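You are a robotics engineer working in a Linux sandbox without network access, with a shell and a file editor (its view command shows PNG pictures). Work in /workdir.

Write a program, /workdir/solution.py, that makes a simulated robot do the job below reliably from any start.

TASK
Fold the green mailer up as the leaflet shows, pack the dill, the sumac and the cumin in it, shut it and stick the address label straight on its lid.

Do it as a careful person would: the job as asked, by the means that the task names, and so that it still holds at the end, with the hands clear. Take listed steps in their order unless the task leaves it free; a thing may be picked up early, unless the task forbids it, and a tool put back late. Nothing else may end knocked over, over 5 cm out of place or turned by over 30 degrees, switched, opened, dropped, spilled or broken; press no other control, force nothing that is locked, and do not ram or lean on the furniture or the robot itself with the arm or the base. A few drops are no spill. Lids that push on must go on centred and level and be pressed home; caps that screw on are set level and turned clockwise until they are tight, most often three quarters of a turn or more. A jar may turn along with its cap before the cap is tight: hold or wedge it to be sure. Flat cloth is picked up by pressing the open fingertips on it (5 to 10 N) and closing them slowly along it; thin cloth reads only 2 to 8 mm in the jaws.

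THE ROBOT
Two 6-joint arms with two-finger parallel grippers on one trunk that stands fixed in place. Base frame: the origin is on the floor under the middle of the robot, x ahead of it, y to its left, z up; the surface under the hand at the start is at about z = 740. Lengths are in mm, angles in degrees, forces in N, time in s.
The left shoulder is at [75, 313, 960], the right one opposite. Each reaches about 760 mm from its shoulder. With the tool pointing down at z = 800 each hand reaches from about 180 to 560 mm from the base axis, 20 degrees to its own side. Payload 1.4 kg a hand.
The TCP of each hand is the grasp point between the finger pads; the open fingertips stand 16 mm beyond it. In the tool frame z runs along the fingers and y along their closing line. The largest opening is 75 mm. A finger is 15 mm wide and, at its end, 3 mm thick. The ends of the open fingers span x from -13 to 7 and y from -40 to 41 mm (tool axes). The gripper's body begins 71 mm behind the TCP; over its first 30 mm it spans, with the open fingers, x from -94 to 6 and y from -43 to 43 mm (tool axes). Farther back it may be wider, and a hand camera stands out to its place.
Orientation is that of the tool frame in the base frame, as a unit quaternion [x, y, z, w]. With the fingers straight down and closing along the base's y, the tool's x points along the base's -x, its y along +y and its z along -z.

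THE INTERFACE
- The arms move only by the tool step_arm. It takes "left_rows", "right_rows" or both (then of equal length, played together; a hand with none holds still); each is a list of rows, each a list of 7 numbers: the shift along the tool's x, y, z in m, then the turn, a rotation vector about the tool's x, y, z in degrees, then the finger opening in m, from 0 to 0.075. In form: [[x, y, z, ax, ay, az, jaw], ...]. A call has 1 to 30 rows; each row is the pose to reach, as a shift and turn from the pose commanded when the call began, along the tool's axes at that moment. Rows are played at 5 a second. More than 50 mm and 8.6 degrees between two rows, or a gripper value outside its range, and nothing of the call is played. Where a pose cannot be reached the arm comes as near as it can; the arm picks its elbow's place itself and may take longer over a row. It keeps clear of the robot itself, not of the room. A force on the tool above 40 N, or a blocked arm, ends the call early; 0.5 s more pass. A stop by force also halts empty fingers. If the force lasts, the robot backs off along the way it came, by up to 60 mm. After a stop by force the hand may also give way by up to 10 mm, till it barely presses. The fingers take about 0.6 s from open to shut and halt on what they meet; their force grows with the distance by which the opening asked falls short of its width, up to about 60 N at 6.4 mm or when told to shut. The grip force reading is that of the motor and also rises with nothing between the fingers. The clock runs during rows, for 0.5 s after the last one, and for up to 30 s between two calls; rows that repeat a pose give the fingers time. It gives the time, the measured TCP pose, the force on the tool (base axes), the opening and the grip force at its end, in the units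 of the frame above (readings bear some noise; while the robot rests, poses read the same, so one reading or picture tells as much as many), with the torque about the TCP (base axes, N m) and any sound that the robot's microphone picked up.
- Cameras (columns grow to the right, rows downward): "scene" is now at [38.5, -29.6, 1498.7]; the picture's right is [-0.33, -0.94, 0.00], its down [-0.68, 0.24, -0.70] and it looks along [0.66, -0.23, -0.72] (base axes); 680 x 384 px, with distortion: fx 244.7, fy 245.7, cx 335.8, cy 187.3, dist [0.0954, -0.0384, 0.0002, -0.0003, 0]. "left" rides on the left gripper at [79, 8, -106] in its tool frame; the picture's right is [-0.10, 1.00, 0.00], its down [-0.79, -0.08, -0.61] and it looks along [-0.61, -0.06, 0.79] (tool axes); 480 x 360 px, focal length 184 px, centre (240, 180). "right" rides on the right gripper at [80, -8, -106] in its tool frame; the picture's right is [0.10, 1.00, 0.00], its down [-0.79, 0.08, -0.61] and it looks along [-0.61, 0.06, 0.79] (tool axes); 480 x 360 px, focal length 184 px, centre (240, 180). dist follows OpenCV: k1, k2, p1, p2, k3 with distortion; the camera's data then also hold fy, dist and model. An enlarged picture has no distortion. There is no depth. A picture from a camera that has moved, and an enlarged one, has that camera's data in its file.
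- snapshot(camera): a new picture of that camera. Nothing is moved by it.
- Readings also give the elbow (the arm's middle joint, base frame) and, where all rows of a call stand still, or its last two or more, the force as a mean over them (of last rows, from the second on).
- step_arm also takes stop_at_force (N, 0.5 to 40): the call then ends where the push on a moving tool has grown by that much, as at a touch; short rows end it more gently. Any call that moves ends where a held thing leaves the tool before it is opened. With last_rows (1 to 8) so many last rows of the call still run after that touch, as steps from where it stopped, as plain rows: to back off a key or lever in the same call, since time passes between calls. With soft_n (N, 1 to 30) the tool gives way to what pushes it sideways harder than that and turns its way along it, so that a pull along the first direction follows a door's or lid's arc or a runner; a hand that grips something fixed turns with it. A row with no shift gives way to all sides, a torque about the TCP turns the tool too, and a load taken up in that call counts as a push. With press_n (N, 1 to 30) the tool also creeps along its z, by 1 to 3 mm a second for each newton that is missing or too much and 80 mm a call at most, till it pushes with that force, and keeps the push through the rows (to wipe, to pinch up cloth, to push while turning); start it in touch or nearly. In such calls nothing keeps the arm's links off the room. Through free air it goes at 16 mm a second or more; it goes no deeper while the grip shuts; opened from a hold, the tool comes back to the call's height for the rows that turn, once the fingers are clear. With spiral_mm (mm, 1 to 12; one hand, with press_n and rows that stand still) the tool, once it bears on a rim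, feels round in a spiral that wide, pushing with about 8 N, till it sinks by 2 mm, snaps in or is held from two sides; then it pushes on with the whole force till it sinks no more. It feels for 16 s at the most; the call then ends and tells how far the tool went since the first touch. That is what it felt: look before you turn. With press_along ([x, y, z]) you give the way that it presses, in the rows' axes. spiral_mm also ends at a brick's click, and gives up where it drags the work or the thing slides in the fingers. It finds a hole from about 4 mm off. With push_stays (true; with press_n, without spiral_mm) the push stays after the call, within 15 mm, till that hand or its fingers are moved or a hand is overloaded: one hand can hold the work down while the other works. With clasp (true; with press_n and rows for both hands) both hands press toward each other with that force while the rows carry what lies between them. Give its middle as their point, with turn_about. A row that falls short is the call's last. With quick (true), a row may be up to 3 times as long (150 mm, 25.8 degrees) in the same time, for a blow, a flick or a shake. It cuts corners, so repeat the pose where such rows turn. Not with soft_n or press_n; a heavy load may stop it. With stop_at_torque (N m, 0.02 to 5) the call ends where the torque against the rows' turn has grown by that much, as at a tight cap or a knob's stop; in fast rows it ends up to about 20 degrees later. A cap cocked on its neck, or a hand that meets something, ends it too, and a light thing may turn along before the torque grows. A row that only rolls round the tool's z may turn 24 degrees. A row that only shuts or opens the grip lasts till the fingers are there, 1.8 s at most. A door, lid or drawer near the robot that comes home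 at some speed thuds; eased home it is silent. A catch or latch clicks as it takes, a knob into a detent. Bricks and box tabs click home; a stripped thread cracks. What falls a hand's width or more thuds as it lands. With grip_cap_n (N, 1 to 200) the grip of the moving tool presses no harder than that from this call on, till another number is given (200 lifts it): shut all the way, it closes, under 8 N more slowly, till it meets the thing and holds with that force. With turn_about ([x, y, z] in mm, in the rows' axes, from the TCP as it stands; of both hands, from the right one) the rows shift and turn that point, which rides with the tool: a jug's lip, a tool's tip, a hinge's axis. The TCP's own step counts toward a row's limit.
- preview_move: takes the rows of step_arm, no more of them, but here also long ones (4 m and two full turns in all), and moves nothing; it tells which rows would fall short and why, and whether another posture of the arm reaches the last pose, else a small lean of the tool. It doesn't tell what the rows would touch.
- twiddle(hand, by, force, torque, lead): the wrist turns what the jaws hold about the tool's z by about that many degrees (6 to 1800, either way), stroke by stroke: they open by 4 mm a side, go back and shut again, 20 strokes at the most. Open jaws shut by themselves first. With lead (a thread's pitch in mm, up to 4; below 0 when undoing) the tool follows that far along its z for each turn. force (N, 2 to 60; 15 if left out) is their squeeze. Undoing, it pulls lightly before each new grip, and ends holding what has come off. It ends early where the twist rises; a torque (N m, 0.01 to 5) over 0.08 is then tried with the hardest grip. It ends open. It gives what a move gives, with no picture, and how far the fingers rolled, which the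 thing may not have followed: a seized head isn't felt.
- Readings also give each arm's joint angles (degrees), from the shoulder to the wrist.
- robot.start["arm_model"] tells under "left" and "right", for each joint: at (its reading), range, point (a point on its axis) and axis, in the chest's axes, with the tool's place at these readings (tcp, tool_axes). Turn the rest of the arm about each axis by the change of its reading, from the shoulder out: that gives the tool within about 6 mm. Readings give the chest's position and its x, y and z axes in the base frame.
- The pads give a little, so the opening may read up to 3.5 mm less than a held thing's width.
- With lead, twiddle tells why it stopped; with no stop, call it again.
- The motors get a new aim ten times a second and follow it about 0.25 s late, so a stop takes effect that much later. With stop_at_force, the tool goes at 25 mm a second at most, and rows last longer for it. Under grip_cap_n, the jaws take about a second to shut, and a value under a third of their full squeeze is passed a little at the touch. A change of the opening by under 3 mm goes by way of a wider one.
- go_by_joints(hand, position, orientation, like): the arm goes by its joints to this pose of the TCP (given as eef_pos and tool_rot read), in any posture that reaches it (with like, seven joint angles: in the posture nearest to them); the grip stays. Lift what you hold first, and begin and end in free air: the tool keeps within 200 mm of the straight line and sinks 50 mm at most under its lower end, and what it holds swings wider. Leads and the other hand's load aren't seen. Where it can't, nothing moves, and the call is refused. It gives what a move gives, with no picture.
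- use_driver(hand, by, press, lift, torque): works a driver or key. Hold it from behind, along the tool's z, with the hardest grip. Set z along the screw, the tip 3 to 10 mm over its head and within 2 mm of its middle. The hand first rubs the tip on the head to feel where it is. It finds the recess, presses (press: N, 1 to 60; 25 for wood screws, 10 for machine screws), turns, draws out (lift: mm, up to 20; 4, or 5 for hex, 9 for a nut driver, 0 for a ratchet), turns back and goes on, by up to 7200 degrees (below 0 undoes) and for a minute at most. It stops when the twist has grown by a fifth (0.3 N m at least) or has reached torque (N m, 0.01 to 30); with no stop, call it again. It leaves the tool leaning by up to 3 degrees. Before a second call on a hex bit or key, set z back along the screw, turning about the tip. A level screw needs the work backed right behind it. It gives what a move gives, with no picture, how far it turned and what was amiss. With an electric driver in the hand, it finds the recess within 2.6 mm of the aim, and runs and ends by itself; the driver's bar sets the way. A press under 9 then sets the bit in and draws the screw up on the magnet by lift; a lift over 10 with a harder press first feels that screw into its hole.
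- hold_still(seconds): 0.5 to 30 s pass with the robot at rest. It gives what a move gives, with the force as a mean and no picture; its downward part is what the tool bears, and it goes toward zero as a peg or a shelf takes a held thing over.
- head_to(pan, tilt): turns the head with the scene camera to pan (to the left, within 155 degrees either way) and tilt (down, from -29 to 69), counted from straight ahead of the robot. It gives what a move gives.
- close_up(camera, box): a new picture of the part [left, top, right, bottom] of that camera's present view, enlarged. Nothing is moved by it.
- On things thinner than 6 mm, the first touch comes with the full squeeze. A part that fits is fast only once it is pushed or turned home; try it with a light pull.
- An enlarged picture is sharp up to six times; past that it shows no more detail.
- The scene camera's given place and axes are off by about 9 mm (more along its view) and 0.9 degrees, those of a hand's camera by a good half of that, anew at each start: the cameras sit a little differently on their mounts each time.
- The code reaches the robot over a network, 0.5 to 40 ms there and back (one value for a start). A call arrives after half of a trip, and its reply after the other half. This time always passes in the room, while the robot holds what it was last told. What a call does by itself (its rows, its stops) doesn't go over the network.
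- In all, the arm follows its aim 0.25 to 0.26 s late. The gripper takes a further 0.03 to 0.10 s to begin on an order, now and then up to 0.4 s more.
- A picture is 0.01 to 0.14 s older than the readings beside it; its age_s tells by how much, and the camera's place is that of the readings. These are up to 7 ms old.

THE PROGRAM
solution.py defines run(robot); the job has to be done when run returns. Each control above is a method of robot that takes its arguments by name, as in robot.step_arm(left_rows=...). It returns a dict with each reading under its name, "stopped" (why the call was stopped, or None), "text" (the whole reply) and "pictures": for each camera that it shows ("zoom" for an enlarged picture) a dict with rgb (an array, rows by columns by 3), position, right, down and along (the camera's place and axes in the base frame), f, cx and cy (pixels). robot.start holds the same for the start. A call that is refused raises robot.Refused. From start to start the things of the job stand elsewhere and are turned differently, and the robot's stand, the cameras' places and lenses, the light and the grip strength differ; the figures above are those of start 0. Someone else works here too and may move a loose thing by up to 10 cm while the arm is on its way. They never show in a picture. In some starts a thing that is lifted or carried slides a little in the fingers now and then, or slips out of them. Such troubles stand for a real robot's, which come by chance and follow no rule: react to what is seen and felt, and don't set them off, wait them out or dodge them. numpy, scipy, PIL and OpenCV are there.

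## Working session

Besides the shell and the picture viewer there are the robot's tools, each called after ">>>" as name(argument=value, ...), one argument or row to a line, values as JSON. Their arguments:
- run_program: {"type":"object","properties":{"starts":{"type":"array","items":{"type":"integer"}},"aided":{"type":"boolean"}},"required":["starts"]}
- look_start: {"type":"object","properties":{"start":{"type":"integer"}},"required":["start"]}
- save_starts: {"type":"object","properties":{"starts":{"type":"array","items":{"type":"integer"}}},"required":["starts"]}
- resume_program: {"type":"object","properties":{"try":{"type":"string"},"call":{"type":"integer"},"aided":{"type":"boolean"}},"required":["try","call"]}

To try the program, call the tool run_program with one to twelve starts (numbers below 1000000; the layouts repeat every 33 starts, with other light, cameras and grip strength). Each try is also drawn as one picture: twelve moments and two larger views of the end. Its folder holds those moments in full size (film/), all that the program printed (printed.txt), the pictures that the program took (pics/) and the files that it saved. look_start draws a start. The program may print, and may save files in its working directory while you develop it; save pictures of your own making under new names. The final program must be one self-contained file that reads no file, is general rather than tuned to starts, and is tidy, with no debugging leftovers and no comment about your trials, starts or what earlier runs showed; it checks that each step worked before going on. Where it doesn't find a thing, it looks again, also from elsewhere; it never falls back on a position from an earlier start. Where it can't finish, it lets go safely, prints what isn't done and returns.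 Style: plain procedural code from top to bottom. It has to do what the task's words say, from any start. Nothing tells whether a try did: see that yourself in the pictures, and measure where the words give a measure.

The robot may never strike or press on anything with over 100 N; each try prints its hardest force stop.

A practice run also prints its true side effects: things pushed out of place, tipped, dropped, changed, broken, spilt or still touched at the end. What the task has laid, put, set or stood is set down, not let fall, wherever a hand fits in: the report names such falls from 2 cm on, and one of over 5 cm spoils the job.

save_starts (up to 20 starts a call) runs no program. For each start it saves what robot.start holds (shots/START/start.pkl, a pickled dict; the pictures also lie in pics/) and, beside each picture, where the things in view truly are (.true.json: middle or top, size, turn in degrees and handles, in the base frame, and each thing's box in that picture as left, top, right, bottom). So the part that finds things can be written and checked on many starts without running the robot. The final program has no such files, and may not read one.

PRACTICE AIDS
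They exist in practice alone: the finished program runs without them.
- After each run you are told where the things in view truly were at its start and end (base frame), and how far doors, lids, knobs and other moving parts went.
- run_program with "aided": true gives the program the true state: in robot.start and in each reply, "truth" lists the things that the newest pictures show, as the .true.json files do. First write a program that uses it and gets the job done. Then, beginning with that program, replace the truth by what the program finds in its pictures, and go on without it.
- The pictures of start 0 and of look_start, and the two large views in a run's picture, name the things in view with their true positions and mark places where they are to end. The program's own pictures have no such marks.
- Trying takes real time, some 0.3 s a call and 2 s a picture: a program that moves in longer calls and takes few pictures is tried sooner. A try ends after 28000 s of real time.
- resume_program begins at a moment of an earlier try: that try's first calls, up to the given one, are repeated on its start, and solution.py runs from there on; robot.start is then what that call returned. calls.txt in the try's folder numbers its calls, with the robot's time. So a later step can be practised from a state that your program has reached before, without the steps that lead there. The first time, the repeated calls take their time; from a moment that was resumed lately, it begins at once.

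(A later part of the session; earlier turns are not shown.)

```bash
cd /workdir; ls; ls runs | tail -15; wc -l src/*.py; cat dev/st.py
```

```text
__pycache__
dev
pics
runs
shots
solution.py
src
start0
062_start20
062_start22
062_start24
062_start27
062_start29
063_start33
063_start35
063_start36
063_start40
063_start45
063_start46
063_start51
063_start53
063_start60
063_start62
   197 src/aids.py
   318 src/p1_arm.py
   313 src/p2_see.py
   288 src/p3_box.py
   116 src/p3_things.py
   104 src/p4_ready.py
   507 src/p5_fold.py
   339 src/p6_pack.py
   168 src/p7_label.py
    70 src/p8_run.py
  2420 total
"""st.py run stage[..stage] [starts] : log of those stages"""
import re,sys,glob
run=sys.argv[1]; a,_,b=sys.argv[2].partition('..'); b=b or a; W=int(__import__('os').environ.get('W',200))
for d in sorted(glob.glob('/workdir/runs/%s_*'%run)):
    if len(sys.argv)>3 and d.split('start')[1] not in sys.argv[3:]: continue
    s=open(d+'/log.txt').read()
    parts=re.split(r'=== MARK (\w+) (\d+) t\d+\n',s); names=parts[1::3]; bodies=parts[0::3]; calls=['0']+parts[2::3]
    src=open(d+'/solution.py').read(); order=re.findall(r'\w+',src[src.rindex('dev_run(robot, [')+15:].split(']')[0])
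    if a=='last': i=j=len(bodies)-1
    elif a not in order or order.index(a)>=len(bodies): continue
    else: i,j=order.index(a),order.index(b) if b in order else 99
    t=''.join(bodies[i:j+1]); t=re.sub(r'\n {4,}',' | ',t); t=re.sub(r' +',' ',t).replace('[ ','[').replace(' ]',']'); t=re.sub(r'(\d)\.(?=[ \]])',r'\1',t)
    t=re.sub(r'op2\.\d g5\d|\| off\[[-0-9 ]*\]| t\d+(?= )','',t).replace('  ',' ')
    print('##',d.split('_')[-1],order[i] if i<len(order) else 'end','from',calls[i]); print('\n'.join(l[:W] for l in t.strip().split('\n')))
```

```bash
cd /workdir; cat src/p5*.py
```

```text
# ---------------------------------------------------------------- folding

LID = 55.5  # the height of the shut mailer
STOP = 136  # the creases of the walls go no farther


def fingertip(P, Q, push=(0, 0, 0), place=None, jaw=0):
    """An aim that puts the lowest corner of the fingertips, were they shut, at the height of P."""
    corners = np.array([(x, y, 0) for x in (-7, 5) for y in (-3, 3)]) @ Q.T
    return pose(np.asarray(P, float) - corners[:, 2].min() * UP, Q, jaw, push, place)


def drag(goal):
    """Slides the mailer over the table with both hands' fingertips pressed on its side flaps."""
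    held, none, down = S["box"], np.zeros(3), -10 * UP
    behind = np.clip(max(edge_at(held[1]) - held[0], edge_at(goal[1]) - goal[0]) + 38, 0, 30)

    def aim(hand, place, gap=0, push=none):
        P = to_world([SIDE[hand] * 122, behind, 0], place)
        Q = own_axes(hand, 0, 12, -np.clip((P[0] - 390) / 8, 0, 22))
        return fingertip([0, 0, CARD + gap], Q, SQUARE.T @ push, [P[0], P[1], -90])

    approach(**{hand: [aim(hand, held, gap) for gap in (107, 12)] for hand in HANDS})
    move(step=6, **{hand: [aim(hand, held), aim(hand, held, 0, down)] for hand in HANDS})
    for _ in range(4):
        error, path = goal - S["box"], {}
        if (np.abs(error) < [3, 10, 2]).all():
            break
        for hand in HANDS:
            way = aim(hand, held + error)[0] - aim(hand, held)[0]
            pull = 2.5 * way / max(np.linalg.norm(way), 12)
            path[hand] = [aim(hand, held + error * t, 0, down + pull) for t in (0, 0.33, 0.67, 1, 1)]
        move(step=10, **path)
        held, S["box"] = held + error, goal
        locate()
        log("dragged", S["box"] - goal)
    feet = {hand: np.r_[where(hand)[0][:2], S["aim"][hand][0][2]] for hand in HANDS}
    move(step=25, **{hand: [(feet[hand] + z * UP, S["aim"][hand][1], 0, push) for z, push in ((0, down), (4, none), (60, none))]
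                     for hand in HANDS})
    locate()
    rq("off", *HANDS)
    if (np.abs(goal - S["box"]) > [12, 25, 6]).any():
        raise Trouble("the mailer did not slide to its place")


def edge_at(y):
    return S["edge"][0] + S["edge"][1] * y


def lane(x, left, right):
    """The y for the mailer's middle at x that leaves it so much room to the board and, if it can, to the feeder."""
    board = to_world(rectangle(260, 120, 30)[0], S["board"])
    feeder = to_world(rectangle(120, 122, 30)[0] + [0, 47, 0], S["feeder"])
    most = (board[:, 1] - np.interp(np.abs(board[:, 0] - x - 10), [60, 75, 230, 240], [left, 140, 140, 0])).min()
    least = (feeder[:, 1] + np.interp(np.abs(feeder[:, 0] - x - 15), [85, right / 2, 260], [right, 150, 140])).max()
    return min(max(most, min(most + 30, least - 40)), max(least, 15), 130)


def berth(x, left, right):
    """A square place for the mailer, at x or as much farther as the table's edge asks."""
    x = max(x, edge_at(S["box"][1]) + 52)
    return np.array([x, lane(x, left, right), -90])


def square_blank():
    """Lays the blank square to the robot, with its front wall over the table's edge."""
    x = max(min(edge_at(0) + 68, 345), edge_at(0) + 30)
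    y = lane(x, 215, 222)
    goal = np.array([x + edge_at(y) - edge_at(0), y, -90 - np.degrees(S["edge"][1])])
    log("edge", S["edge"], "goal", goal)
    drag(goal)


def lever_aim(angle, loaded, x=-52):
    """The left hand's slanted finger under the tuck flap, with the back wall at that angle."""
    fold = {"back": angle, "lid": loaded * np.interp(angle, [0, 25, 100], [0, 11, 6])}
    P = on(fold, "tuck", [x, 200, -5 - 18 * max(0, cos(angle + 14))])
    for lean in range(0, 31, 3):
        aim = pose(P, grip_axes(-90, -55, -lean), 0, 1.5 * loaded * panel(fold, "tuck")[1][:, 2])
        q = reach(LEFT, aim)
        if q is not None and q[2] > 42 and q[3] < 83:
            break
    return aim


def lever_lid(start, peak, seconds=4):
    """Bends the back wall to peak by the tuck flap, lets it spring back and draws the finger out."""
    move(step=18, left=[lever_aim(angle, 1) for angle in np.linspace(start, peak, 9)])
    wait(seconds)
    rq("peak", *HANDS); peek()
    low = 0.66 * (peak - 18) - 10
    move(step=25, left=[lever_aim(angle, 0) for angle in np.linspace(peak, low, 6)] + [lever_aim(low, 0, -150)])


def flap_pin(z, push=0):
    """Both right fingertips over the right side flap, well behind the table's edge."""
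    y = np.clip(edge_at(S["box"][1]) - S["box"][0] + 52, 16, 28)
    return pose([176, y, CARD + z], grip_axes(-90, 0, np.interp(S["box"][0], [270, 290], [3, 0])), 20, -push * UP)


def pin_base(hand, spot, Q, push):
    """Comes down on a spot of the base, lays the mailer flat if it is tipped back, and holds it so."""
    tilt = S["fold"]["base"]
    path = [fingertip(on({"base": angle}, "base", spot) + gap * UP, Q) for angle, gap in ((tilt, 55), (tilt, 18), (tilt / 2, 0), (0, 0))]
    move(**{hand: path[:2]})
    move(step=5, **{hand: path[2:] + [fingertip(spot, Q, -push * UP)]})
    S["fold"]["base"] = 0


def tip_up():
    """Lays the blank at the table's edge, tips it over that edge and gets a finger under the tuck flap."""
    square_blank()
    edge = edge_at(S["box"][1]) - S["box"][0]
    spot, press = np.array([25, max(edge - 22, -91), CARD]), grip_axes(0, 5, 18 if S["box"][0] < 330 else 0)
    beside = lever_aim(16, 0, -150)
    approach(right=[fingertip(spot + z * UP, press) for z in (60, 10)], left=[raised(beside, 70), beside])
    trim(RIGHT)
    move(step=2.5, right=[fingertip(spot, press), fingertip(spot + [0, 1, -0.38 * (edge - spot[1])], press)])
    rq("tipped", RIGHT)
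    move(step=25, left=[lever_aim(16, 0)])
    move(step=5, right=[fingertip(spot + 14 * UP, press)])


def raise_lid():
    """Lifts the back wall by the tuck flap, while the right hand holds the base down."""
    back, flat = S["fold"]["back"], S["fold"]["back"] < 24
    if flat:
        tip_up()
    spot = np.array([80, max(edge_at(S["box"][1]) - S["box"][0] + 40, -22), CARD])
    pin = grip_axes(0, np.interp(spot[1], [-22, 15], [41, 34]), -np.interp(S["box"][0], [275, 340], [3, 12]) - 0.35 * (spot[1] + 22))
    if not flat:
        travel(right=[fingertip(spot + 110 * UP, pin)])
    pin_base(RIGHT, spot, pin, 21)
    locate({"back": 10} if flat else {})
    if not flat:
        beside = lever_aim(back - 10, 0, -150)
        travel(left=[raised(beside, 60), beside])
        move(step=25, left=[lever_aim(back - 10, 0)])
    rq("pinned", *HANDS)
    lever_lid(max(20, back - 5), 96 if back < 35 else 104)
    move(step=20, right=[fingertip(spot + d, pin) for d in ([0, 0, 0], [20, -10, 60], [110, -20, 110])])
    locate({"back": 51, "base": 0})
    rq("raised", *HANDS)
    need("back", 44)


def move_back():
    drag(berth(min(372, edge_at(0) + 140), 215, 222))


def need_card(hand):
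    if not 1.2 < opening(hand) < 11:
        raise Trouble(f"the {hand} hand missed the card")


def wall_grip(x, tilt, angle, jaw, lean, push=(0, 0, 0), out=0):
    """A hand on the front wall, which stands at angle to the table while the base is tipped back by tilt."""
    crease = np.array([x, 46.5 - 93 * cos(tilt), CARD / 2 + 93 * sin(tilt)])
    Q = turn(90 - angle, 0, 0) @ grip_axes(0 if lean > 0 else 180, lean)
    return pose(crease + 24 * np.array([0, -cos(angle), sin(angle)]) - out * Q[:, 2], Q, jaw, push)


def raise_front():
    """Presses the lid down, which lifts the front wall off the table, takes that wall and folds it up."""
    if S["fold"]["front"] > 35:
        return
    tilt, press = S["fold"]["back"], own_axes(LEFT, -20, 20, -15)
    lid = [fingertip(on({"back": angle}, "lid", [-25, 128, CARD + gap]), press)
           for angle, gap in ((tilt, 60), (tilt, 14), *((a, 1) for a in np.linspace(tilt, 0, 5)))]
    approach(left=lid[:2], right=[pose([120, -70, 190], grip_axes(0, 10, -20), 70)])
    move(step=10, left=lid[2:] + [fingertip([-25, 128, CARD], press, -5 * UP)])
    rq("pressed", LEFT); peek()
    start = max(tilt, 56)
    grip = wall_grip(40, tilt, tilt, 70, 5)[0], wall_grip(40, tilt, start, 70, 5)[1], 70, np.zeros(3)
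    travel(right=[(grip[0] - 55 * grip[1][:, 2], *grip[1:])])
    move(step=15, right=[grip])
    move(right=[changed(RIGHT, jaw=jaw) for jaw in (50, 30, 15, 0, 0)])
    rq("gripped", *HANDS); peek()
    need_card(RIGHT)
    move(step=25, left=[fingertip([-25, 128, CARD], press), fingertip([-60, 120, 60], press), fingertip([-190, 60, 110], press)])
    move(step=10, right=[wall_grip(40, tilt * (1 - t), start + (80 - start) * t, 0, 5, -5 * t * UP) for t in np.linspace(0.1, 1, 6)])
    rq("down", RIGHT)
    S["fold"].update(base=0, front=80)
    slide(RIGHT, berth(372, 215, 222), 5)
    move(right=[wall_grip(40, 0, angle, 0, 5, -9 * UP) for angle in (85, 95, 105, 110)])
    wait(3)
    rq("over", RIGHT); peek()
    move(right=[wall_grip(40, 0, angle, 0, 5, -4 * UP) for angle in (100, 85, 75)])
    move(right=[wall_grip(40, 0, 75, jaw, 5) for jaw in (30, 60)] + [wall_grip(40, 0, 75, 60, 5, out=45)])
    locate({"front": 60, "base": 0})
    rq("let", RIGHT)
    need("front", 35)


def touching(P, normal, Q, push=0):
    """An aim that brings the shut fingertips against a panel at its point P and pushes along the normal."""
    corners = np.array([(x, y, 0) for x in (-7, 5) for y in (-3, 3)]) @ Q.T
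    return pose(P - (corners @ normal).max() * normal, Q, 0, push * normal)


def crease_front():
    """The left hand pins the base while the right lays the front wall far over it."""
    spot, pin, Q = np.array([-35, 16, CARD]), own_axes(LEFT, -90, 30, -8), own_axes(RIGHT, 0, 30, -8)

    def aim(angle, push, gap=0):
        fold = {"front": angle}
        return touching(on(fold, "front", [30, -87, -gap]), panel(fold, "front")[1][:, 2], Q, push)

    travel(left=[fingertip(spot + 100 * UP, pin)], right=[raised(aim(70, 0, 22), 90)])
    pin_base(LEFT, spot, pin, 19)
    locate()
    start, peak = min(S["fold"]["front"] - 3, 57), STOP + 6
    travel(right=[raised(aim(start, 0, 22), 60), aim(start, 0, 22)])
    rq("pinned", *HANDS)
    move(step=10, right=[aim(a, np.interp(a, [start, 110], [0, 5.5])) for a in np.linspace(start, peak, 10)])
    wait(4)
    rq("creased", *HANDS); peek()
    move(step=15, right=[aim(a, 0) for a in np.linspace(peak, 80, 5)] + [aim(80, 0, 10)])
    move(step=25, left=[fingertip(spot + d, pin) for d in ([0, 0, 0], [0, 0, 65], [-150, -20, 110])],
         right=[changed(RIGHT, d) for d in ([0, 0, 0], [20, 0, 70], [120, 20, 90])])
    locate({"front": 78, "base": 0})
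    rq("let", *HANDS)
    need("front", 70)


def crease_back():
    """The right hand holds the right flap down while the left lays the lid far over the base."""
    start = S["fold"]["back"] - 10
    beside = lever_aim(start, 0, -150)
    approach(right=[flap_pin(107), flap_pin(14)], left=[raised(beside, 30), beside])
    move(step=6, right=[flap_pin(0), flap_pin(0, 21)])
    move(step=25, left=[lever_aim(start, 0)])
    rq("held", *HANDS)
    lever_lid(start + 5, STOP + 5, 8)
    move(step=35, right=[flap_pin(0), flap_pin(60), pose([185, -50, 110], grip_axes(-90), 20)],
         left=[pose([-190, y, z], own_axes(LEFT, camera, lean, -12), 0) for y, z, camera, lean in ((95, 145, -90, 42), (35, 135, -80, 35), (-50, 110, -60, 20))])
    locate({"back": 79})
    rq("let", *HANDS)
    need("back", 71)


def front_grip(hand, angle, jaw, x=60, z=26, push=0):
    """A hand astride the front wall, which stands at angle."""
    return pose([SIDE[hand] * x, -46.5 - z * cos(angle), z], own_axes(hand, 0, 28, angle - 90), jaw, -push * UP)


def hold_front(hand, angle, x=60, z=26):
    """Takes the front wall and presses the mailer on the table with it."""
    approach(**{hand: [front_grip(hand, angle, 45, x + 25, 100), front_grip(hand, angle, 45, x + 12, 62)]})
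    move(step=15, **{hand: [front_grip(hand, angle, 45, x, z)]})
    trim(hand)
    move(**{hand: [front_grip(hand, angle, jaw, x, z) for jaw in (25, 10, 0, 0)] + [front_grip(hand, angle, 0, x, z, 10)]})
    need_card(hand)
    locate()
    rq("hold", hand)


def let_go(hand):
    move(**{hand: [changed(hand, push=(0, 0, 0))] + [changed(hand, jaw=jaw, push=(0, 0, 0)) for jaw in (20, 40, 40)]})
    move(step=25, **{hand: [changed(hand, [SIDE[hand] * x, 0, z]) for x, z in ((15, 50), (80, 80))]})


# How the pushing hand is held (camera, lean outward, lean to the lid) as an ear turns from -10 to 150 degrees.
EAR_TOOL = {"back": [(-90, 38, 8), (-90, 42, -5), (-85, 42, -24), (-40, 37, -27), (-5, 33, -24), (0, 28, -24)],
            "front": [(10, 22, -18), (10, 28, -15), (0, 32, -14), (0, 36, -8), (0, 38, 0), (0, 38, 0)]}


def ear_aim(hand, wall, angle, push=0, gap=0):
    name = f"{hand} {wall} ear"
    fold = {wall: S["fold"][wall], name: angle}
    tool = [np.interp(angle, np.linspace(-10, 150, 6), column) for column in np.transpose(EAR_TOOL[wall])]
    out, y = (118, 62) if wall == "back" else (np.interp(angle, [10, 50, 100, 140], [118, 126, 126, 120]), -60)
    P = on(fold, name, [SIDE[hand] * out, y, -gap])
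    return touching(P, panel(fold, name)[1][:, 2], own_axes(hand, *tool), push)


def fold_ear(hand, wall):
    name = f"{hand} {wall} ear"
    start, peak = S["fold"][name], 158 if wall == "back" else 150
    if start > 75:
        return
    behind = ear_aim(hand, wall, start, gap=20)
    out = to_world([SIDE[hand] * 12, 0, 0]) - to_world([0, 0, 0])
    travel(**{hand: [(behind[0] + out - back * behind[1][:, 2], *behind[1:]) for back in (90, 25)] + [behind]})
    trim(hand)
    rq("behind", hand)
    move(step=10, **{hand: [ear_aim(hand, wall, a, 1.5 if wall == "back" else 2.3) for a in np.linspace(start, 86, 6)]})
    rq("half", hand); peek()
    move(step=10, **{hand: [ear_aim(hand, wall, a, 1.5) for a in np.linspace(86, peak, 6)[1:]]})
    wait(3)
    rq("peak", *HANDS); peek()
    move(step=20, **{hand: [ear_aim(hand, wall, a) for a in np.linspace(peak, 70, 4)]})
    move(step=30, **{hand: [changed(hand, [SIDE[hand] * x, 0, z]) for x, z in ((30, 10), (70, 80))]})
    locate({name: 87})
    rq("let", hand)
    need(name, 75)


def carried(hand, place, lift=0, push=0):
    """The aim of the hand that holds the mailer, with the mailer at another place."""
    tip, R = S["aim"][hand][:2]
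    return pose(to_box(tip) + lift * UP, frame(S["box"])[1].T @ R, 0, -push * UP, place)


def slide(hand, place, push, lift=0):
    """Takes the mailer to a place with the hand that holds it, if it isn't near it yet."""
    if (np.abs(place - S["box"]) > [20, 10, 4]).any():
        ways = (S["box"], 0, 0), (S["box"], lift, 0), (place, lift, 0), (place, 0, 0), (place, 0, push)
        move(step=12, **{hand: [carried(hand, *way) for way in ways]})
        S["box"] = place
        locate()


def left_ears():
    hold_front(RIGHT, 80)
    slide(RIGHT, berth(375, 215, 222), 10)
    for wall in ("back", "front"):
        fold_ear(LEFT, wall)
    let_go(RIGHT)
    locate()


def right_ears():
    """Folds the right ears in. The left hand goes on holding the front wall."""
    hold_front(LEFT, 80)
    slide(LEFT, berth(380, 212, 280), 10, 25)
    for wall in ("back", "front"):
        fold_ear(RIGHT, wall)


def end_grip(hand, jaw, y, z, lean=33, push=0):
    """A hand astride the mailer's end."""
    return pose([SIDE[hand] * 89.5, y, z], own_axes(hand, -90, 0, -lean), jaw, -push * UP)


def hold_ears():
    """Takes both ears of the right end in one pinch and draws them down, which stands both walls upright."""
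    hand = RIGHT
    move(left=[front_grip(LEFT, 89, 0, push=10)])
    travel(right=[end_grip(hand, 40, -25, 100), end_grip(hand, 40, 8, 55)])
    locate({"front": 88})
    move(step=15, right=[end_grip(hand, 40, 23, 28)])
    trim(hand)
    move(right=[end_grip(hand, jaw, 23, 28) for jaw in (20, 8, 0, 0, 0)], grip_cap_n=5)
    rq("one", hand)
    move(step=4, right=[end_grip(hand, 0, 19, 16)])
    wait(2)
    rq("drawn", hand)
    for _ in range(3):
        move(step=6, right=[changed(hand, jaw=34, push=(0, 0, 0)), end_grip(hand, 34, 10, 18, 30), end_grip(hand, 34, 5, 13, 30)])
        trim(hand)
        rq("astride", hand)
        move(right=[end_grip(hand, jaw, 5, 13, 30) for jaw in (15, 5, 0, 0, 0)])
        rq("both", hand)
        push = np.clip(S["reply"]["right_grip_force"] - 3, 0, 16)
        move(step=3, right=[end_grip(hand, 0, 3, 6, push=push / 2), end_grip(hand, 0, 3, 5, push=push)])
        rq("drawn", hand); see("back")
        locate({"back": 87})
        if S["fold"]["back"] > 83.5:
            break
    move(right=[end_grip(hand, jaw, 3, 6, push=4) for jaw in (0, 0)], grip_cap_n=200)
    need_card(hand)
    let_go(LEFT)
    locate({"back": 89})
    rq("held", hand); see("back", "front")
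    need("back", 76)


def side_aim(hand, P, lean, jaw, push=(0, 0)):
    """The hand at a side wall with the tip of its upper finger at P, which is given as (outward, up)."""
    Q = own_axes(hand, -90, lean, -np.interp(lean, [0, 37, 50], [24, 22, 10]))
    across = Q[:, 1] * np.sign(Q[0, 1]) * SIDE[hand]
    return pose([SIDE[hand] * P[0], -12, P[1]] + across * jaw / 2, Q, jaw, [SIDE[hand] * push[0], 0, push[1]])


def flap_aim(hand, angle, load):
    """The upper finger under the straight side flap, which stands at angle."""
    radius = np.interp(angle, [12, 40], [96, 76])
    P = np.array([93, 1.4]) + radius * np.array([cos(angle), sin(angle)]) + 4 * np.array([sin(angle), -cos(angle)])
    P[1] = max(P[1], 6)
    return side_aim(hand, P, 50, np.interp(angle, [20, 75], [0, 56]), load * np.array([-sin(angle), cos(angle)]))


def roll_aim(hand, roll, load):
    """The upper finger on the inner wall, rolled over by that angle, and the lower one beside the outer wall."""
    knots = [0, 30, 60, 90, 120, 150]
    out, lean, jaw = (np.interp(roll, knots, v) for v in ([189, 189, 189, 190, 195, 202], [50, 50, 46, 37, 21, 6], [56, 62, 67, 61, 52, 37]))
    fold = {"right outer": 90, "right top": min(roll, 90), "right inner": max(roll - 90, 0)}
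    P = on(fold, "right inner", [out, 0, -np.interp(roll, [0, 40], [2, 0])])[::2]
    return side_aim(hand, P, lean, jaw, load * np.array([-max(cos(roll), 0), -sin(roll)]))


def side_angles(hand, outer, top, inner):
    return {f"{hand} outer": outer, f"{hand} top": top, f"{hand} inner": inner}


def raise_side(hand, place):
    """The other hand lifts the mailer and takes it to place, while this one gets under the side flap and raises it."""
    holder, height = other(hand), 70
    tip, R = carried(holder, place)[:2]
    move(step=20, **{holder: [carried(holder, S["box"]), carried(holder, S["box"], 20), carried(holder, place, height + 3)]})
    S["box"] = place
    tilt = turn(*to_world([0, -3 * SIDE[holder], 0]) - to_world([0, 0, 0]))
    travel(**{hand: [raised(side_aim(hand, P, lean, 0), height) for P, lean in (((215, 60), 40), ((228, 15), 50), ((228, -14), 50))]})
    rq("lifted", *HANDS)
    move(step=15, **{hand: [raised(flap_aim(hand, 0, 0), height - 20)]})
    move(step=10, **{holder: [(tip + height * UP, tilt @ R, 0, np.zeros(3))], hand: [raised(flap_aim(hand, 12, 1.5), height)]})
    rq("under", *HANDS); peek((SIDE[hand] * 100, 0, 60), 130)
    steps = list(zip(np.linspace(20, 90, 8), height * np.array([1, 1, 0.8, 0.6, 0.4, 0.2, 0.05, 0])))
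    move(step=12, **{hand: [raised(flap_aim(hand, a, 1.5), z) for a, z in steps],
                     holder: [(tip + z * UP, tilt @ R, 0, -4 * UP * (z == 0)) for a, z in steps]})
    need_card(holder)
    locate(side_angles(hand, 88, 5, 5))
    rq("up", *HANDS); see("back", "front")
    need(f"{hand} outer", 65)


def pinch_side(hand, jaw, clicks):
    """Pinches the side's walls together at their foot, where the tab can't wedge, and draws the tab down into its slot."""
    move(step=4, **{hand: [side_aim(hand, (62, 11), 5, 36)]})
    trim(hand, 2)
    rq("low", hand); peek((SIDE[hand] * 80, 0, 40), 90)
    move(step=1.5, **{hand: [side_aim(hand, (84.5, 10), 0, jaw)] * 3})
    rq("pinched", hand); peek((SIDE[hand] * 80, 0, 40), 90)
    for z, push in ((6, 4), (5, 12)):
        if S["clicks"] == clicks and opening(hand) < 12:
            move(step=2, **{hand: [side_aim(hand, (84.5, z), 0, jaw, (0, -push))]})
            rq("press", hand); peek((SIDE[hand] * 80, 0, 40), 90)
    move(**{hand: [changed(hand, jaw=jaw, push=(0, 0, 0)) for jaw in (12, 20, 30)]})
    rq("open", hand); peek((SIDE[hand] * 80, 0, 40), 90)


def press_side(hand):
    """Presses on the inner edge of the side's top, which drives the tab home."""
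    move(step=12, **{hand: [side_aim(hand, (72, z), 0, 30) for z in (14, 72)]})
    move(**{hand: [side_aim(hand, (86, 70), 0, 0)] * 3})
    trim(hand)
    move(step=3, **{hand: [side_aim(hand, (86, 58), 0, 0), side_aim(hand, (86, 57), 0, 0, (0, -16))]})
    wait(1)
    rq("top", hand); peek((SIDE[hand] * 80, 0, 40), 90)
    move(step=10, **{hand: [side_aim(hand, (86, 58), 0, 0), side_aim(hand, (86, 72), 0, 0)]})


def roll_side(hand, place):
    """Raises a side flap, rolls it in over the ears and locks it. The hand ends astride that side."""
    start = 60 if hand in S["rolled"] else 0
    if start:
        slide(other(hand), place, 4)
    else:
        raise_side(hand, place)
    S["rolled"].add(hand)
    clicks = S["clicks"]
    for jaw in (9.3, 8.6, 10):
        if start:
            travel(**{hand: [side_aim(hand, P, lean, 67) for P, lean in (((110, 125), 25), ((135, 100), 46))]})
        move(step=6, **{hand: [roll_aim(hand, start, 1.5)] + [roll_aim(hand, r, np.interp(r, [100, 150], [3.2, 0])) for r in range(start, 151, 10)]})
        S["fold"].update(side_angles(hand, 89.5, 81, 98))
        rq("rolled", *HANDS); peek((SIDE[hand] * 80, 0, 40), 90)
        pinch_side(hand, jaw, clicks)
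        if S["clicks"] == clicks:
            press_side(hand)
        if S["clicks"] > clicks:
            S["locked"].add(hand)
            S["fold"].update({f"{hand} {wall} ear": 89.4 for wall in ("front", "back")})
            return
        start = 60
    raise Trouble(f"the {hand} side did not click")


def left_side():
    if is_parked(LEFT):
        right_ears()
    hold_ears()
    roll_side(LEFT, S["box"])


def leave_end(hand):
    """Opens the fingers and lifts them off the mailer's end."""
    move(**{hand: [changed(hand, jaw=jaw, push=(0, 0, 0)) for jaw in (10, 20, 30, 30)]})
    move(step=25, **{hand: [changed(hand, d) for d in ([0, -22, 55], [SIDE[hand] * 40, -35, 85])]})


def right_side():
    """The left hand takes over the mailer by its finished end, and the right hand rolls the other side in."""
    if RIGHT in S["locked"]:
        return
    locate()
    if where(LEFT)[0][2] > TABLE + LID:
        travel(left=[end_grip(LEFT, 30, -32, 85), end_grip(LEFT, 30, -26, 68)])
        trim(LEFT)
    move(step=8, left=[end_grip(LEFT, 30, -4, 14)])
    trim(LEFT)
    move(left=[end_grip(LEFT, jaw, -4, 14) for jaw in (20, 10, 0, 0)])
    if not is_parked(RIGHT):
        leave_end(RIGHT)
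    locate()
    rq("changed", *HANDS); see("back", "front")
    roll_side(RIGHT, berth(395, 140, 305))
    leave_end(RIGHT)
    travel(right=[parked(RIGHT)])
    slide(LEFT, berth(400, 140, 150), 0)
    leave_end(LEFT)
    travel(left=[parked(LEFT)])
    locate()
    see("back", "front", "left inner", "right inner"); log(true_angles())
```

```bash
cd /workdir; cat src/p1*.py src/p8*.py
```

```text
"""Folds the green mailer, packs the three tins, shuts it and labels it.

Lengths are in mm, angles in degrees, forces in N. The box frame has its origin under the middle of
the mailer's base, X along the front wall to the robot's right, Y toward the lid and Z up.
"""
import re

import cv2
import numpy as np
from scipy.optimize import least_squares
from scipy.spatial.transform import Rotation

LEFT, RIGHT = HANDS = ("left", "right")
SIDE = {LEFT: -1, RIGHT: 1}
TABLE = 740.0
UP = np.array([0.0, 0.0, 1.0])
JOINTS = [0, 1, 3, 4, 5, 6]
TIP = 16.0
PLATFORM = np.array([160.0, 880.0])  # front and top of what the arms stand on
GIVE = np.array([0.16, 0.16, 0.16, 4.7, 4.7, 4.7])  # degrees a joint yields for each N m
STICK = np.array([0.1, 0.25, 0.14, 1.3, 0.6, 0.5])  # degrees a moving joint trails by friction
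USUAL = np.r_[np.zeros(18), 0.4, 0, 0]  # an arm's calibration before it is measured
S = {}  # what is known of the robot and the things


class Trouble(Exception):
    """A step of the job did not work."""


# ---------------------------------------------------------------- geometry

def other(hand):
    return LEFT if hand == RIGHT else RIGHT


def sin(a):
    return np.sin(np.radians(a))


def cos(a):
    return np.cos(np.radians(a))


def unit(v):
    return np.asarray(v, float) / np.linalg.norm(v)


def wrap(a):
    return (a + 180) % 360 - 180


def cross(a, b):
    return np.array([a[1] * b[2] - a[2] * b[1], a[2] * b[0] - a[0] * b[2], a[0] * b[1] - a[1] * b[0]])


def turn(x, y, z):
    """The rotation matrix of a rotation vector."""
    return cv2.Rodrigues(np.radians([x, y, z]))[0]


def turn_of(R):
    return np.degrees(Rotation.from_matrix(R).as_rotvec())


def frame(place):
    """Origin and axes of a thing that lies on the table at (x, y, yaw)."""
    return np.array([place[0], place[1], TABLE]), turn(0, 0, place[2])


def to_world(P, place=None):
    o, R = frame(S["box"] if place is None else place)
    return o + np.asarray(P, float) @ R.T


def to_box(P, place=None):
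    o, R = frame(S["box"] if place is None else place)
    return (np.asarray(P, float) - o) @ R


# ---------------------------------------------------------------- the arms

def ask(tool, **arguments):
    """Calls the robot, and counts the clicks that it hears."""
    reply = getattr(S["robot"], tool)(**arguments)
    S["clicks"] += reply.get("text", "").count("click")
    return reply


def arm_model(start, hand):
    m = start["arm_model"][hand]
    C, o = np.array(start["chest axes"], float).T, np.array(start["chest position"], float)
    axes = Rotation.from_matrix(C @ np.array(m["tool_axes"]).T).as_matrix()
    return dict(at=np.array(m["at"])[JOINTS], range=np.array(m["range"])[JOINTS],
                point=np.array(m["point"])[JOINTS] @ C.T + o,
                axis=np.array([unit(a) for a in np.array(m["axis"])[JOINTS]]) @ C.T,
                tcp=C @ np.array(m["tcp"]) + o, axes=axes)


def chain(hand, q):
    """TCP, tool axes, joint points and joint axes as the motors tell them."""
    m = S["model"][hand]
    R, t, points, axes = np.eye(3), np.zeros(3), [], []
    for p, a, angle in zip(m["point"], m["axis"], q - m["at"]):
        points.append(R @ p + t)
        axes.append(R @ a)
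        Q = turn(*(a * angle))
        t, R = t + R @ (p - Q @ p), R @ Q
    return R @ m["tcp"] + t, R @ m["axes"], np.array(points), np.array(axes)


def true_chain(hand, q, cal=None):
    """The same, corrected for joint offsets, sag and the place of the arm's foot."""
    cal = S["cal"][hand] if cal is None else cal
    p, R, points, axes = chain(hand, q)
    masses = np.array([(points[2] + points[3]) / 2, (points[3] + points[4]) / 2, points[5], p + R @ [-38, 0, -95]])
    weights = np.array([0.98, 0.47, 0.4, 0.7]) * 9.81e-3
    q = q + cal[:6]
    for k, usual in enumerate((4.8, 0.3, 0.0)):
        lever = weights[k:] @ (masses[k:] - points[k + 2])
        q[k + 2] += cal[18 + k] * (lever[0] * axes[k + 2][1] - lever[1] * axes[k + 2][0] - usual)
    p, R, points, axes = chain(hand, q)
    G, foot = turn(*cal[9:12]), points[0]
    return foot + G @ (p - foot) + cal[6:9], G @ R, (points - foot) @ G.T + foot + cal[6:9], axes @ G.T


def solve(hand, tip, R, q):
    """Joint angles that bring the point between the fingertips to tip, and what is left of the error."""
    low, high = S["model"][hand]["range"].T + [[2], [-2]]
    low[2] = 15
    for _ in range(50):
        p, Q, points, axes = true_chain(hand, q)
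        p = p + TIP * Q[:, 2]
        error = np.r_[tip - p, 150 * np.radians(turn_of(R @ Q.T))]
        if np.linalg.norm(error) < 0.1:
            break
        J = np.vstack([np.cross(axes, p - points).T, 150 * axes.T])
        d = np.degrees(np.linalg.solve(J.T @ J + 25 * np.eye(6), J.T @ error))
        q = np.clip(q + d * min(1, 15 / (np.abs(d).max() + 1e-9)), low, high)
    return q, np.linalg.norm(error)


def reach(hand, aim):
    """Joint angles for an aim, or None if the arm can't get there clear of the robot's own platform."""
    d = aim[0] - S["model"][hand]["point"][0]
    for roll in (0, -80, 80):
        q, miss = solve(hand, aim[0], aim[1], np.array([np.degrees(np.arctan2(d[1], d[0])), 40, 90, 45, 90, roll]))
        p, R, points, axes = true_chain(hand, q)
        motor = points[4] + 80 * axes[4] * np.sign((points[5] - points[4]) @ axes[4])
        parts = np.vstack([points[3:], motor, p + R @ [88, 0, -118]])
        if miss < 1 and (np.linalg.norm(np.maximum(parts[:, ::2] - PLATFORM, 0), axis=1) > [62, 62, 62, 42, 36]).all():
            return q
    return None


def joints(hand):
    return np.array(S["reply"][hand + "_joint angles"], float)[JOINTS]


def reading(hand):
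    reply = S["reply"]
    return np.array(reply[hand + "_eef_pos"], float), Rotation.from_quat(reply[hand + "_tool_rot"]).as_matrix()


def where(hand):
    """The point between the fingertips and the tool axes, as they truly are."""
    q = joints(hand)
    p, R = true_chain(hand, q)[:2]
    return p + TIP * R[:, 2] + reading(hand)[0] - chain(hand, q)[0], R


def opening(hand):
    return S["reply"][hand + "_opening"]


def force(hand):
    return np.array(S["reply"][hand + "_wrist_force"], float)


def take_over(hand, jaw):
    """Goes on from the measured pose, as the robot does after a stop."""
    S["sent"][hand] = reading(hand)
    S["aim"][hand] = (*where(hand), jaw, np.zeros(3))
    S["q"][hand] = joints(hand)
    S["lead"][hand] = np.zeros(6)
    S["bias"][hand] = np.zeros(3)


def grip_axes(camera, lean_x=0, lean_y=0):
    """Tool axes in the box frame: the camera's side lies at that azimuth, the hand's top leans toward X and Y."""
    x = np.array([cos(camera), sin(camera), 0])
    return turn(-lean_y, lean_x, 0) @ np.column_stack([x, cross(-UP, x), -UP])


def pose(P, Q, jaw, push=(0, 0, 0), place=None):
    """An aim for a hand, given in the box frame: fingertips at P, axes Q, and the force it is to exert."""
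    o, R = frame(S["box"] if place is None else place)
    return o + R @ np.asarray(P, float), R @ Q, jaw, R @ np.asarray(push, float)


def changed(hand, shift=(0, 0, 0), jaw=None, push=None):
    """The hand's present aim, shifted along the box axes or with another opening or push."""
    tip, R, old_jaw, old_push = S["aim"][hand]
    B = frame(S["box"])[1]
    return (tip + B @ np.asarray(shift, float), R, old_jaw if jaw is None else jaw,
            old_push if push is None else B @ np.asarray(push, float))


def raised(aim, height):
    return (aim[0] + height * UP, *aim[1:])


def between(a, b, t):
    R = a[1] @ turn(*(turn_of(a[1].T @ b[1]) * t))
    return a[0] + (b[0] - a[0]) * t, R, a[2] + (b[2] - a[2]) * t, a[3] + (b[3] - a[3]) * t


def rows_needed(a, b, step):
    angle = np.linalg.norm(turn_of(a[1].T @ b[1]))
    return int(np.ceil(max(0.5, np.linalg.norm(b[0] - a[0]) / step, angle / 6, np.linalg.norm(b[3] - a[3]) / 5)))


def command(hand, aim, slack=12):
    """The pose to send so that the soft, sticky arm comes to this aim."""
    tip, R, _, push = aim
    q, miss = solve(hand, tip + S["bias"][hand], R, S["q"][hand])
    note_miss(hand, tip, q, miss)
    if miss > slack:
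        raise Trouble(f"a pose is out of the {hand} arm's reach")
    _, _, points, axes = true_chain(hand, q)
    S["lead"][hand] = np.clip(S["lead"][hand] + np.clip(2 * (q - S["q"][hand]), -1.2, 1.2), -STICK, STICK)
    S["q"][hand] = q
    return chain(hand, q + S["lead"][hand] + GIVE * (np.cross(axes, tip - points) @ push) / 1000)[:2]


def send(plan, hands, options):
    """Sends the first rows of a plan in one call. Gives the rows that are left."""
    first, sent = plan[0], S["sent"]
    n = 1 + int(max(max(np.linalg.norm(first[hand][0] - sent[hand][0]) / 49,
                        np.linalg.norm(turn_of(sent[hand][1].T @ first[hand][1])) / 8.5) for hand in hands))
    plan = [{hand: between((*sent[hand], first[hand][2], 0), first[hand], (i + 1) / n) for hand in hands}
            for i in range(n)] + plan[1:]
    call = {}
    for hand in hands:
        p0, R0 = sent[hand]
        call[hand + "_rows"] = [[*(R0.T @ (p - p0) / 1000), *turn_of(R0.T @ R), float(np.clip(jaw, 0, 75)) / 1000]
                                for p, R, jaw, _ in (row[hand] for row in plan[:30])]
    reply = S["reply"] = ask("step_arm", **call, **options)
    sent.update({hand: plan[:30][-1][hand][:2] for hand in hands})
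    note_reply(reply)
    if not reply["stopped"] and "out of reach" not in reply["text"]:
        return plan[30:]
    slipped = re.search(r"row (\d+).*held thing left", reply["stopped"] or "")
    for hand in hands:
        sent[hand] = reading(hand)
    if slipped and not S["carrying"]:
        return plan[int(slipped[1]):] or plan[-1:]
    for hand in hands:
        take_over(hand, plan[:30][-1][hand][2])
    raise Trouble(f"a move was stopped ({reply['stopped']})")


def move(step=35, slack=12, **options):
    """Takes the hands through lists of aims (left=, right=) together. No aim may be out of reach by more than slack."""
    paths = {hand: options.pop(hand) for hand in HANDS if hand in options}
    now, plan = {hand: S["aim"][hand] for hand in paths}, []
    last = {hand: (*S["sent"][hand], now[hand][2], 0) for hand in paths}
    for k in range(max(len(path) for path in paths.values())):
        goal = {hand: path[min(k, len(path) - 1)] for hand, path in paths.items()}
        n = max(rows_needed(now[hand], goal[hand], step) for hand in paths)
        for i in range(n):
            aims = {hand: between(now[hand], goal[hand], (i + 1) / n) for hand in paths}
            row = {hand: (*command(hand, aim, slack), aim[2], 0) for hand, aim in aims.items()}
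            parts = 1 + int(max(max(np.linalg.norm(row[hand][0] - last[hand][0]) / 49,
                                    np.linalg.norm(turn_of(last[hand][1].T @ row[hand][1])) / 8.5) for hand in paths))
            plan += [{hand: between(last[hand], row[hand], (j + 1) / parts) for hand in paths} for j in range(parts)]
            last = row
        now = goal
    for hand in paths:
        jaw = S["aim"][hand][2]
        for row in plan[:-1]:
            jaw = row[hand][2] if abs(row[hand][2] - jaw) > 3.1 else jaw
            row[hand] = (*row[hand][:2], jaw, 0)
    while plan:
        plan = send(plan, list(paths), options)
    S["aim"].update(now)


def trim(hand, within=1.2):
    """Corrects what a hand in free air is still off its aim."""
    for _ in range(3):
        error = S["aim"][hand][0] - where(hand)[0]
        if np.abs(error).max() < within:
            break
        S["bias"][hand] = np.clip(S["bias"][hand] + 0.8 * error, -12, 12)
        move(**{hand: [S["aim"][hand]]})


def travel(slack=40, **paths):
    """A move through free air."""
    for hand in paths:
        S["bias"][hand] = np.zeros(3)
    move(step=45, slack=slack, **paths)


def swing(hand, aim):
    """A wide move through free air, along a straight line in the joints' angles that doesn't dip."""
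    start, goal, path = S["q"][hand], reach(hand, aim), []
    if goal is None:
        raise Trouble(f"a pose is out of the {hand} arm's reach")
    for t in np.linspace(0, 1, 9)[1:-1]:
        p, R = true_chain(hand, start + (goal - start) * t)[:2]
        tip, straight = p + TIP * R[:, 2], between(S["aim"][hand], aim, t)
        path.append((np.r_[tip[:2], max(tip[2], straight[0][2])], R, *straight[2:]))
    travel(slack=150, **{hand: path + [aim]})


def wait(seconds):
    S["reply"] = ask("hold_still", seconds=seconds)


# ---------------------------------------------------------------- the job

# Each step, how often it may be tried, the creases that it bends, and what it is called.
STEPS = [(survey, 2, (), "finding the things"),
         (calibrate_arms, 3, (), "calibrating the arms"),
         (raise_lid, 4, (), "raising the back wall"),
         (move_back, 3, (), "moving the mailer off the table's edge"),
         (raise_front, 3, (), "raising the front wall"),
         (crease_front, 3, (), "creasing the front wall"),
         (crease_back, 3, (), "creasing the back wall"),
         (left_ears, 3, ("left front ear", "left back ear"), "folding the left ears in"),
         (right_ears, 3, ("right front ear", "right back ear"), "folding the right ears in"),
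         (left_side, 3, ("left outer", "left top", "left inner"), "rolling the left side in"),
         (right_side, 3, ("right outer", "right top", "right inner"), "rolling the right side in"),
         (pack, 8, (), "packing the tins"),
         (fold_tuck, 4, ("tuck",), "bending the tuck flap"),
         (right_wing, 3, ("right wing",), "bending the right wing"),
         (left_wing, 3, ("left wing",), "bending the left wing"),
         (lower_lid, 3, ("tuck",), "lowering the lid"),
         (shut, 4, ("tuck",), "shutting the lid"),
         (put_label_on, 4, (), "putting the label on"),
         (rub_label, 2, (), "rubbing the label down")]


def clear_hands(keep_label):
    """Lets go, draws each hand back along its fingers and parks it."""
    S["carrying"] = False
    for hand in HANDS:
        S["q"][hand] = joints(hand)
        jaw = 0 if keep_label and hand == RIGHT else min(opening(hand) + 22, 75)
        if not is_parked(hand):
            tip, R = where(hand)
            home = unit((parked(hand)[0] - tip) * [1, 1, 0])
            ways = (tip, tip, tip - 45 * R[:, 2] + 25 * UP, tip - 55 * R[:, 2] + 70 * home + 85 * UP)
            move(step=20, slack=150, grip_cap_n=200, **{hand: [(P, R, jaw, np.zeros(3)) for P in ways[:2 if tip[2] > TABLE + 200 else 4]]})
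            swing(hand, parked(hand, jaw))
        settle(hand)


def attempt(step, tries, creases):
    """Does a step. Where that fails, it clears the hands, looks how the mailer stands and tries again."""
    for k in range(tries):
        try:
            if k:
                clear_hands(S["label"] == "hand")
            if k and step is not survey:
                locate({name: S["fold"][name] for name in ("base", *creases)})
            step()
            return True
        except (Trouble, S["robot"].Refused, ValueError, cv2.error) as trouble:
            note_trouble(step, trouble)
            print(f"Trouble in {step.__name__}: {trouble}.")
    return False


def run(robot):
    wake_up(robot)
    for k, (step, tries, creases, _) in enumerate(STEPS):
        if not attempt(step, tries, creases):
            for _ in range(2):
                try:
                    clear_hands(False)
                except (Trouble, robot.Refused) as trouble:
                    print(f"Trouble in letting go: {trouble}.")
            print("Not done: " + ", ".join(words for *_, words in STEPS[k:]) + ".")
            return
        mark(step.__name__)
    print("The mailer is folded, packed, shut and labelled.")
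```

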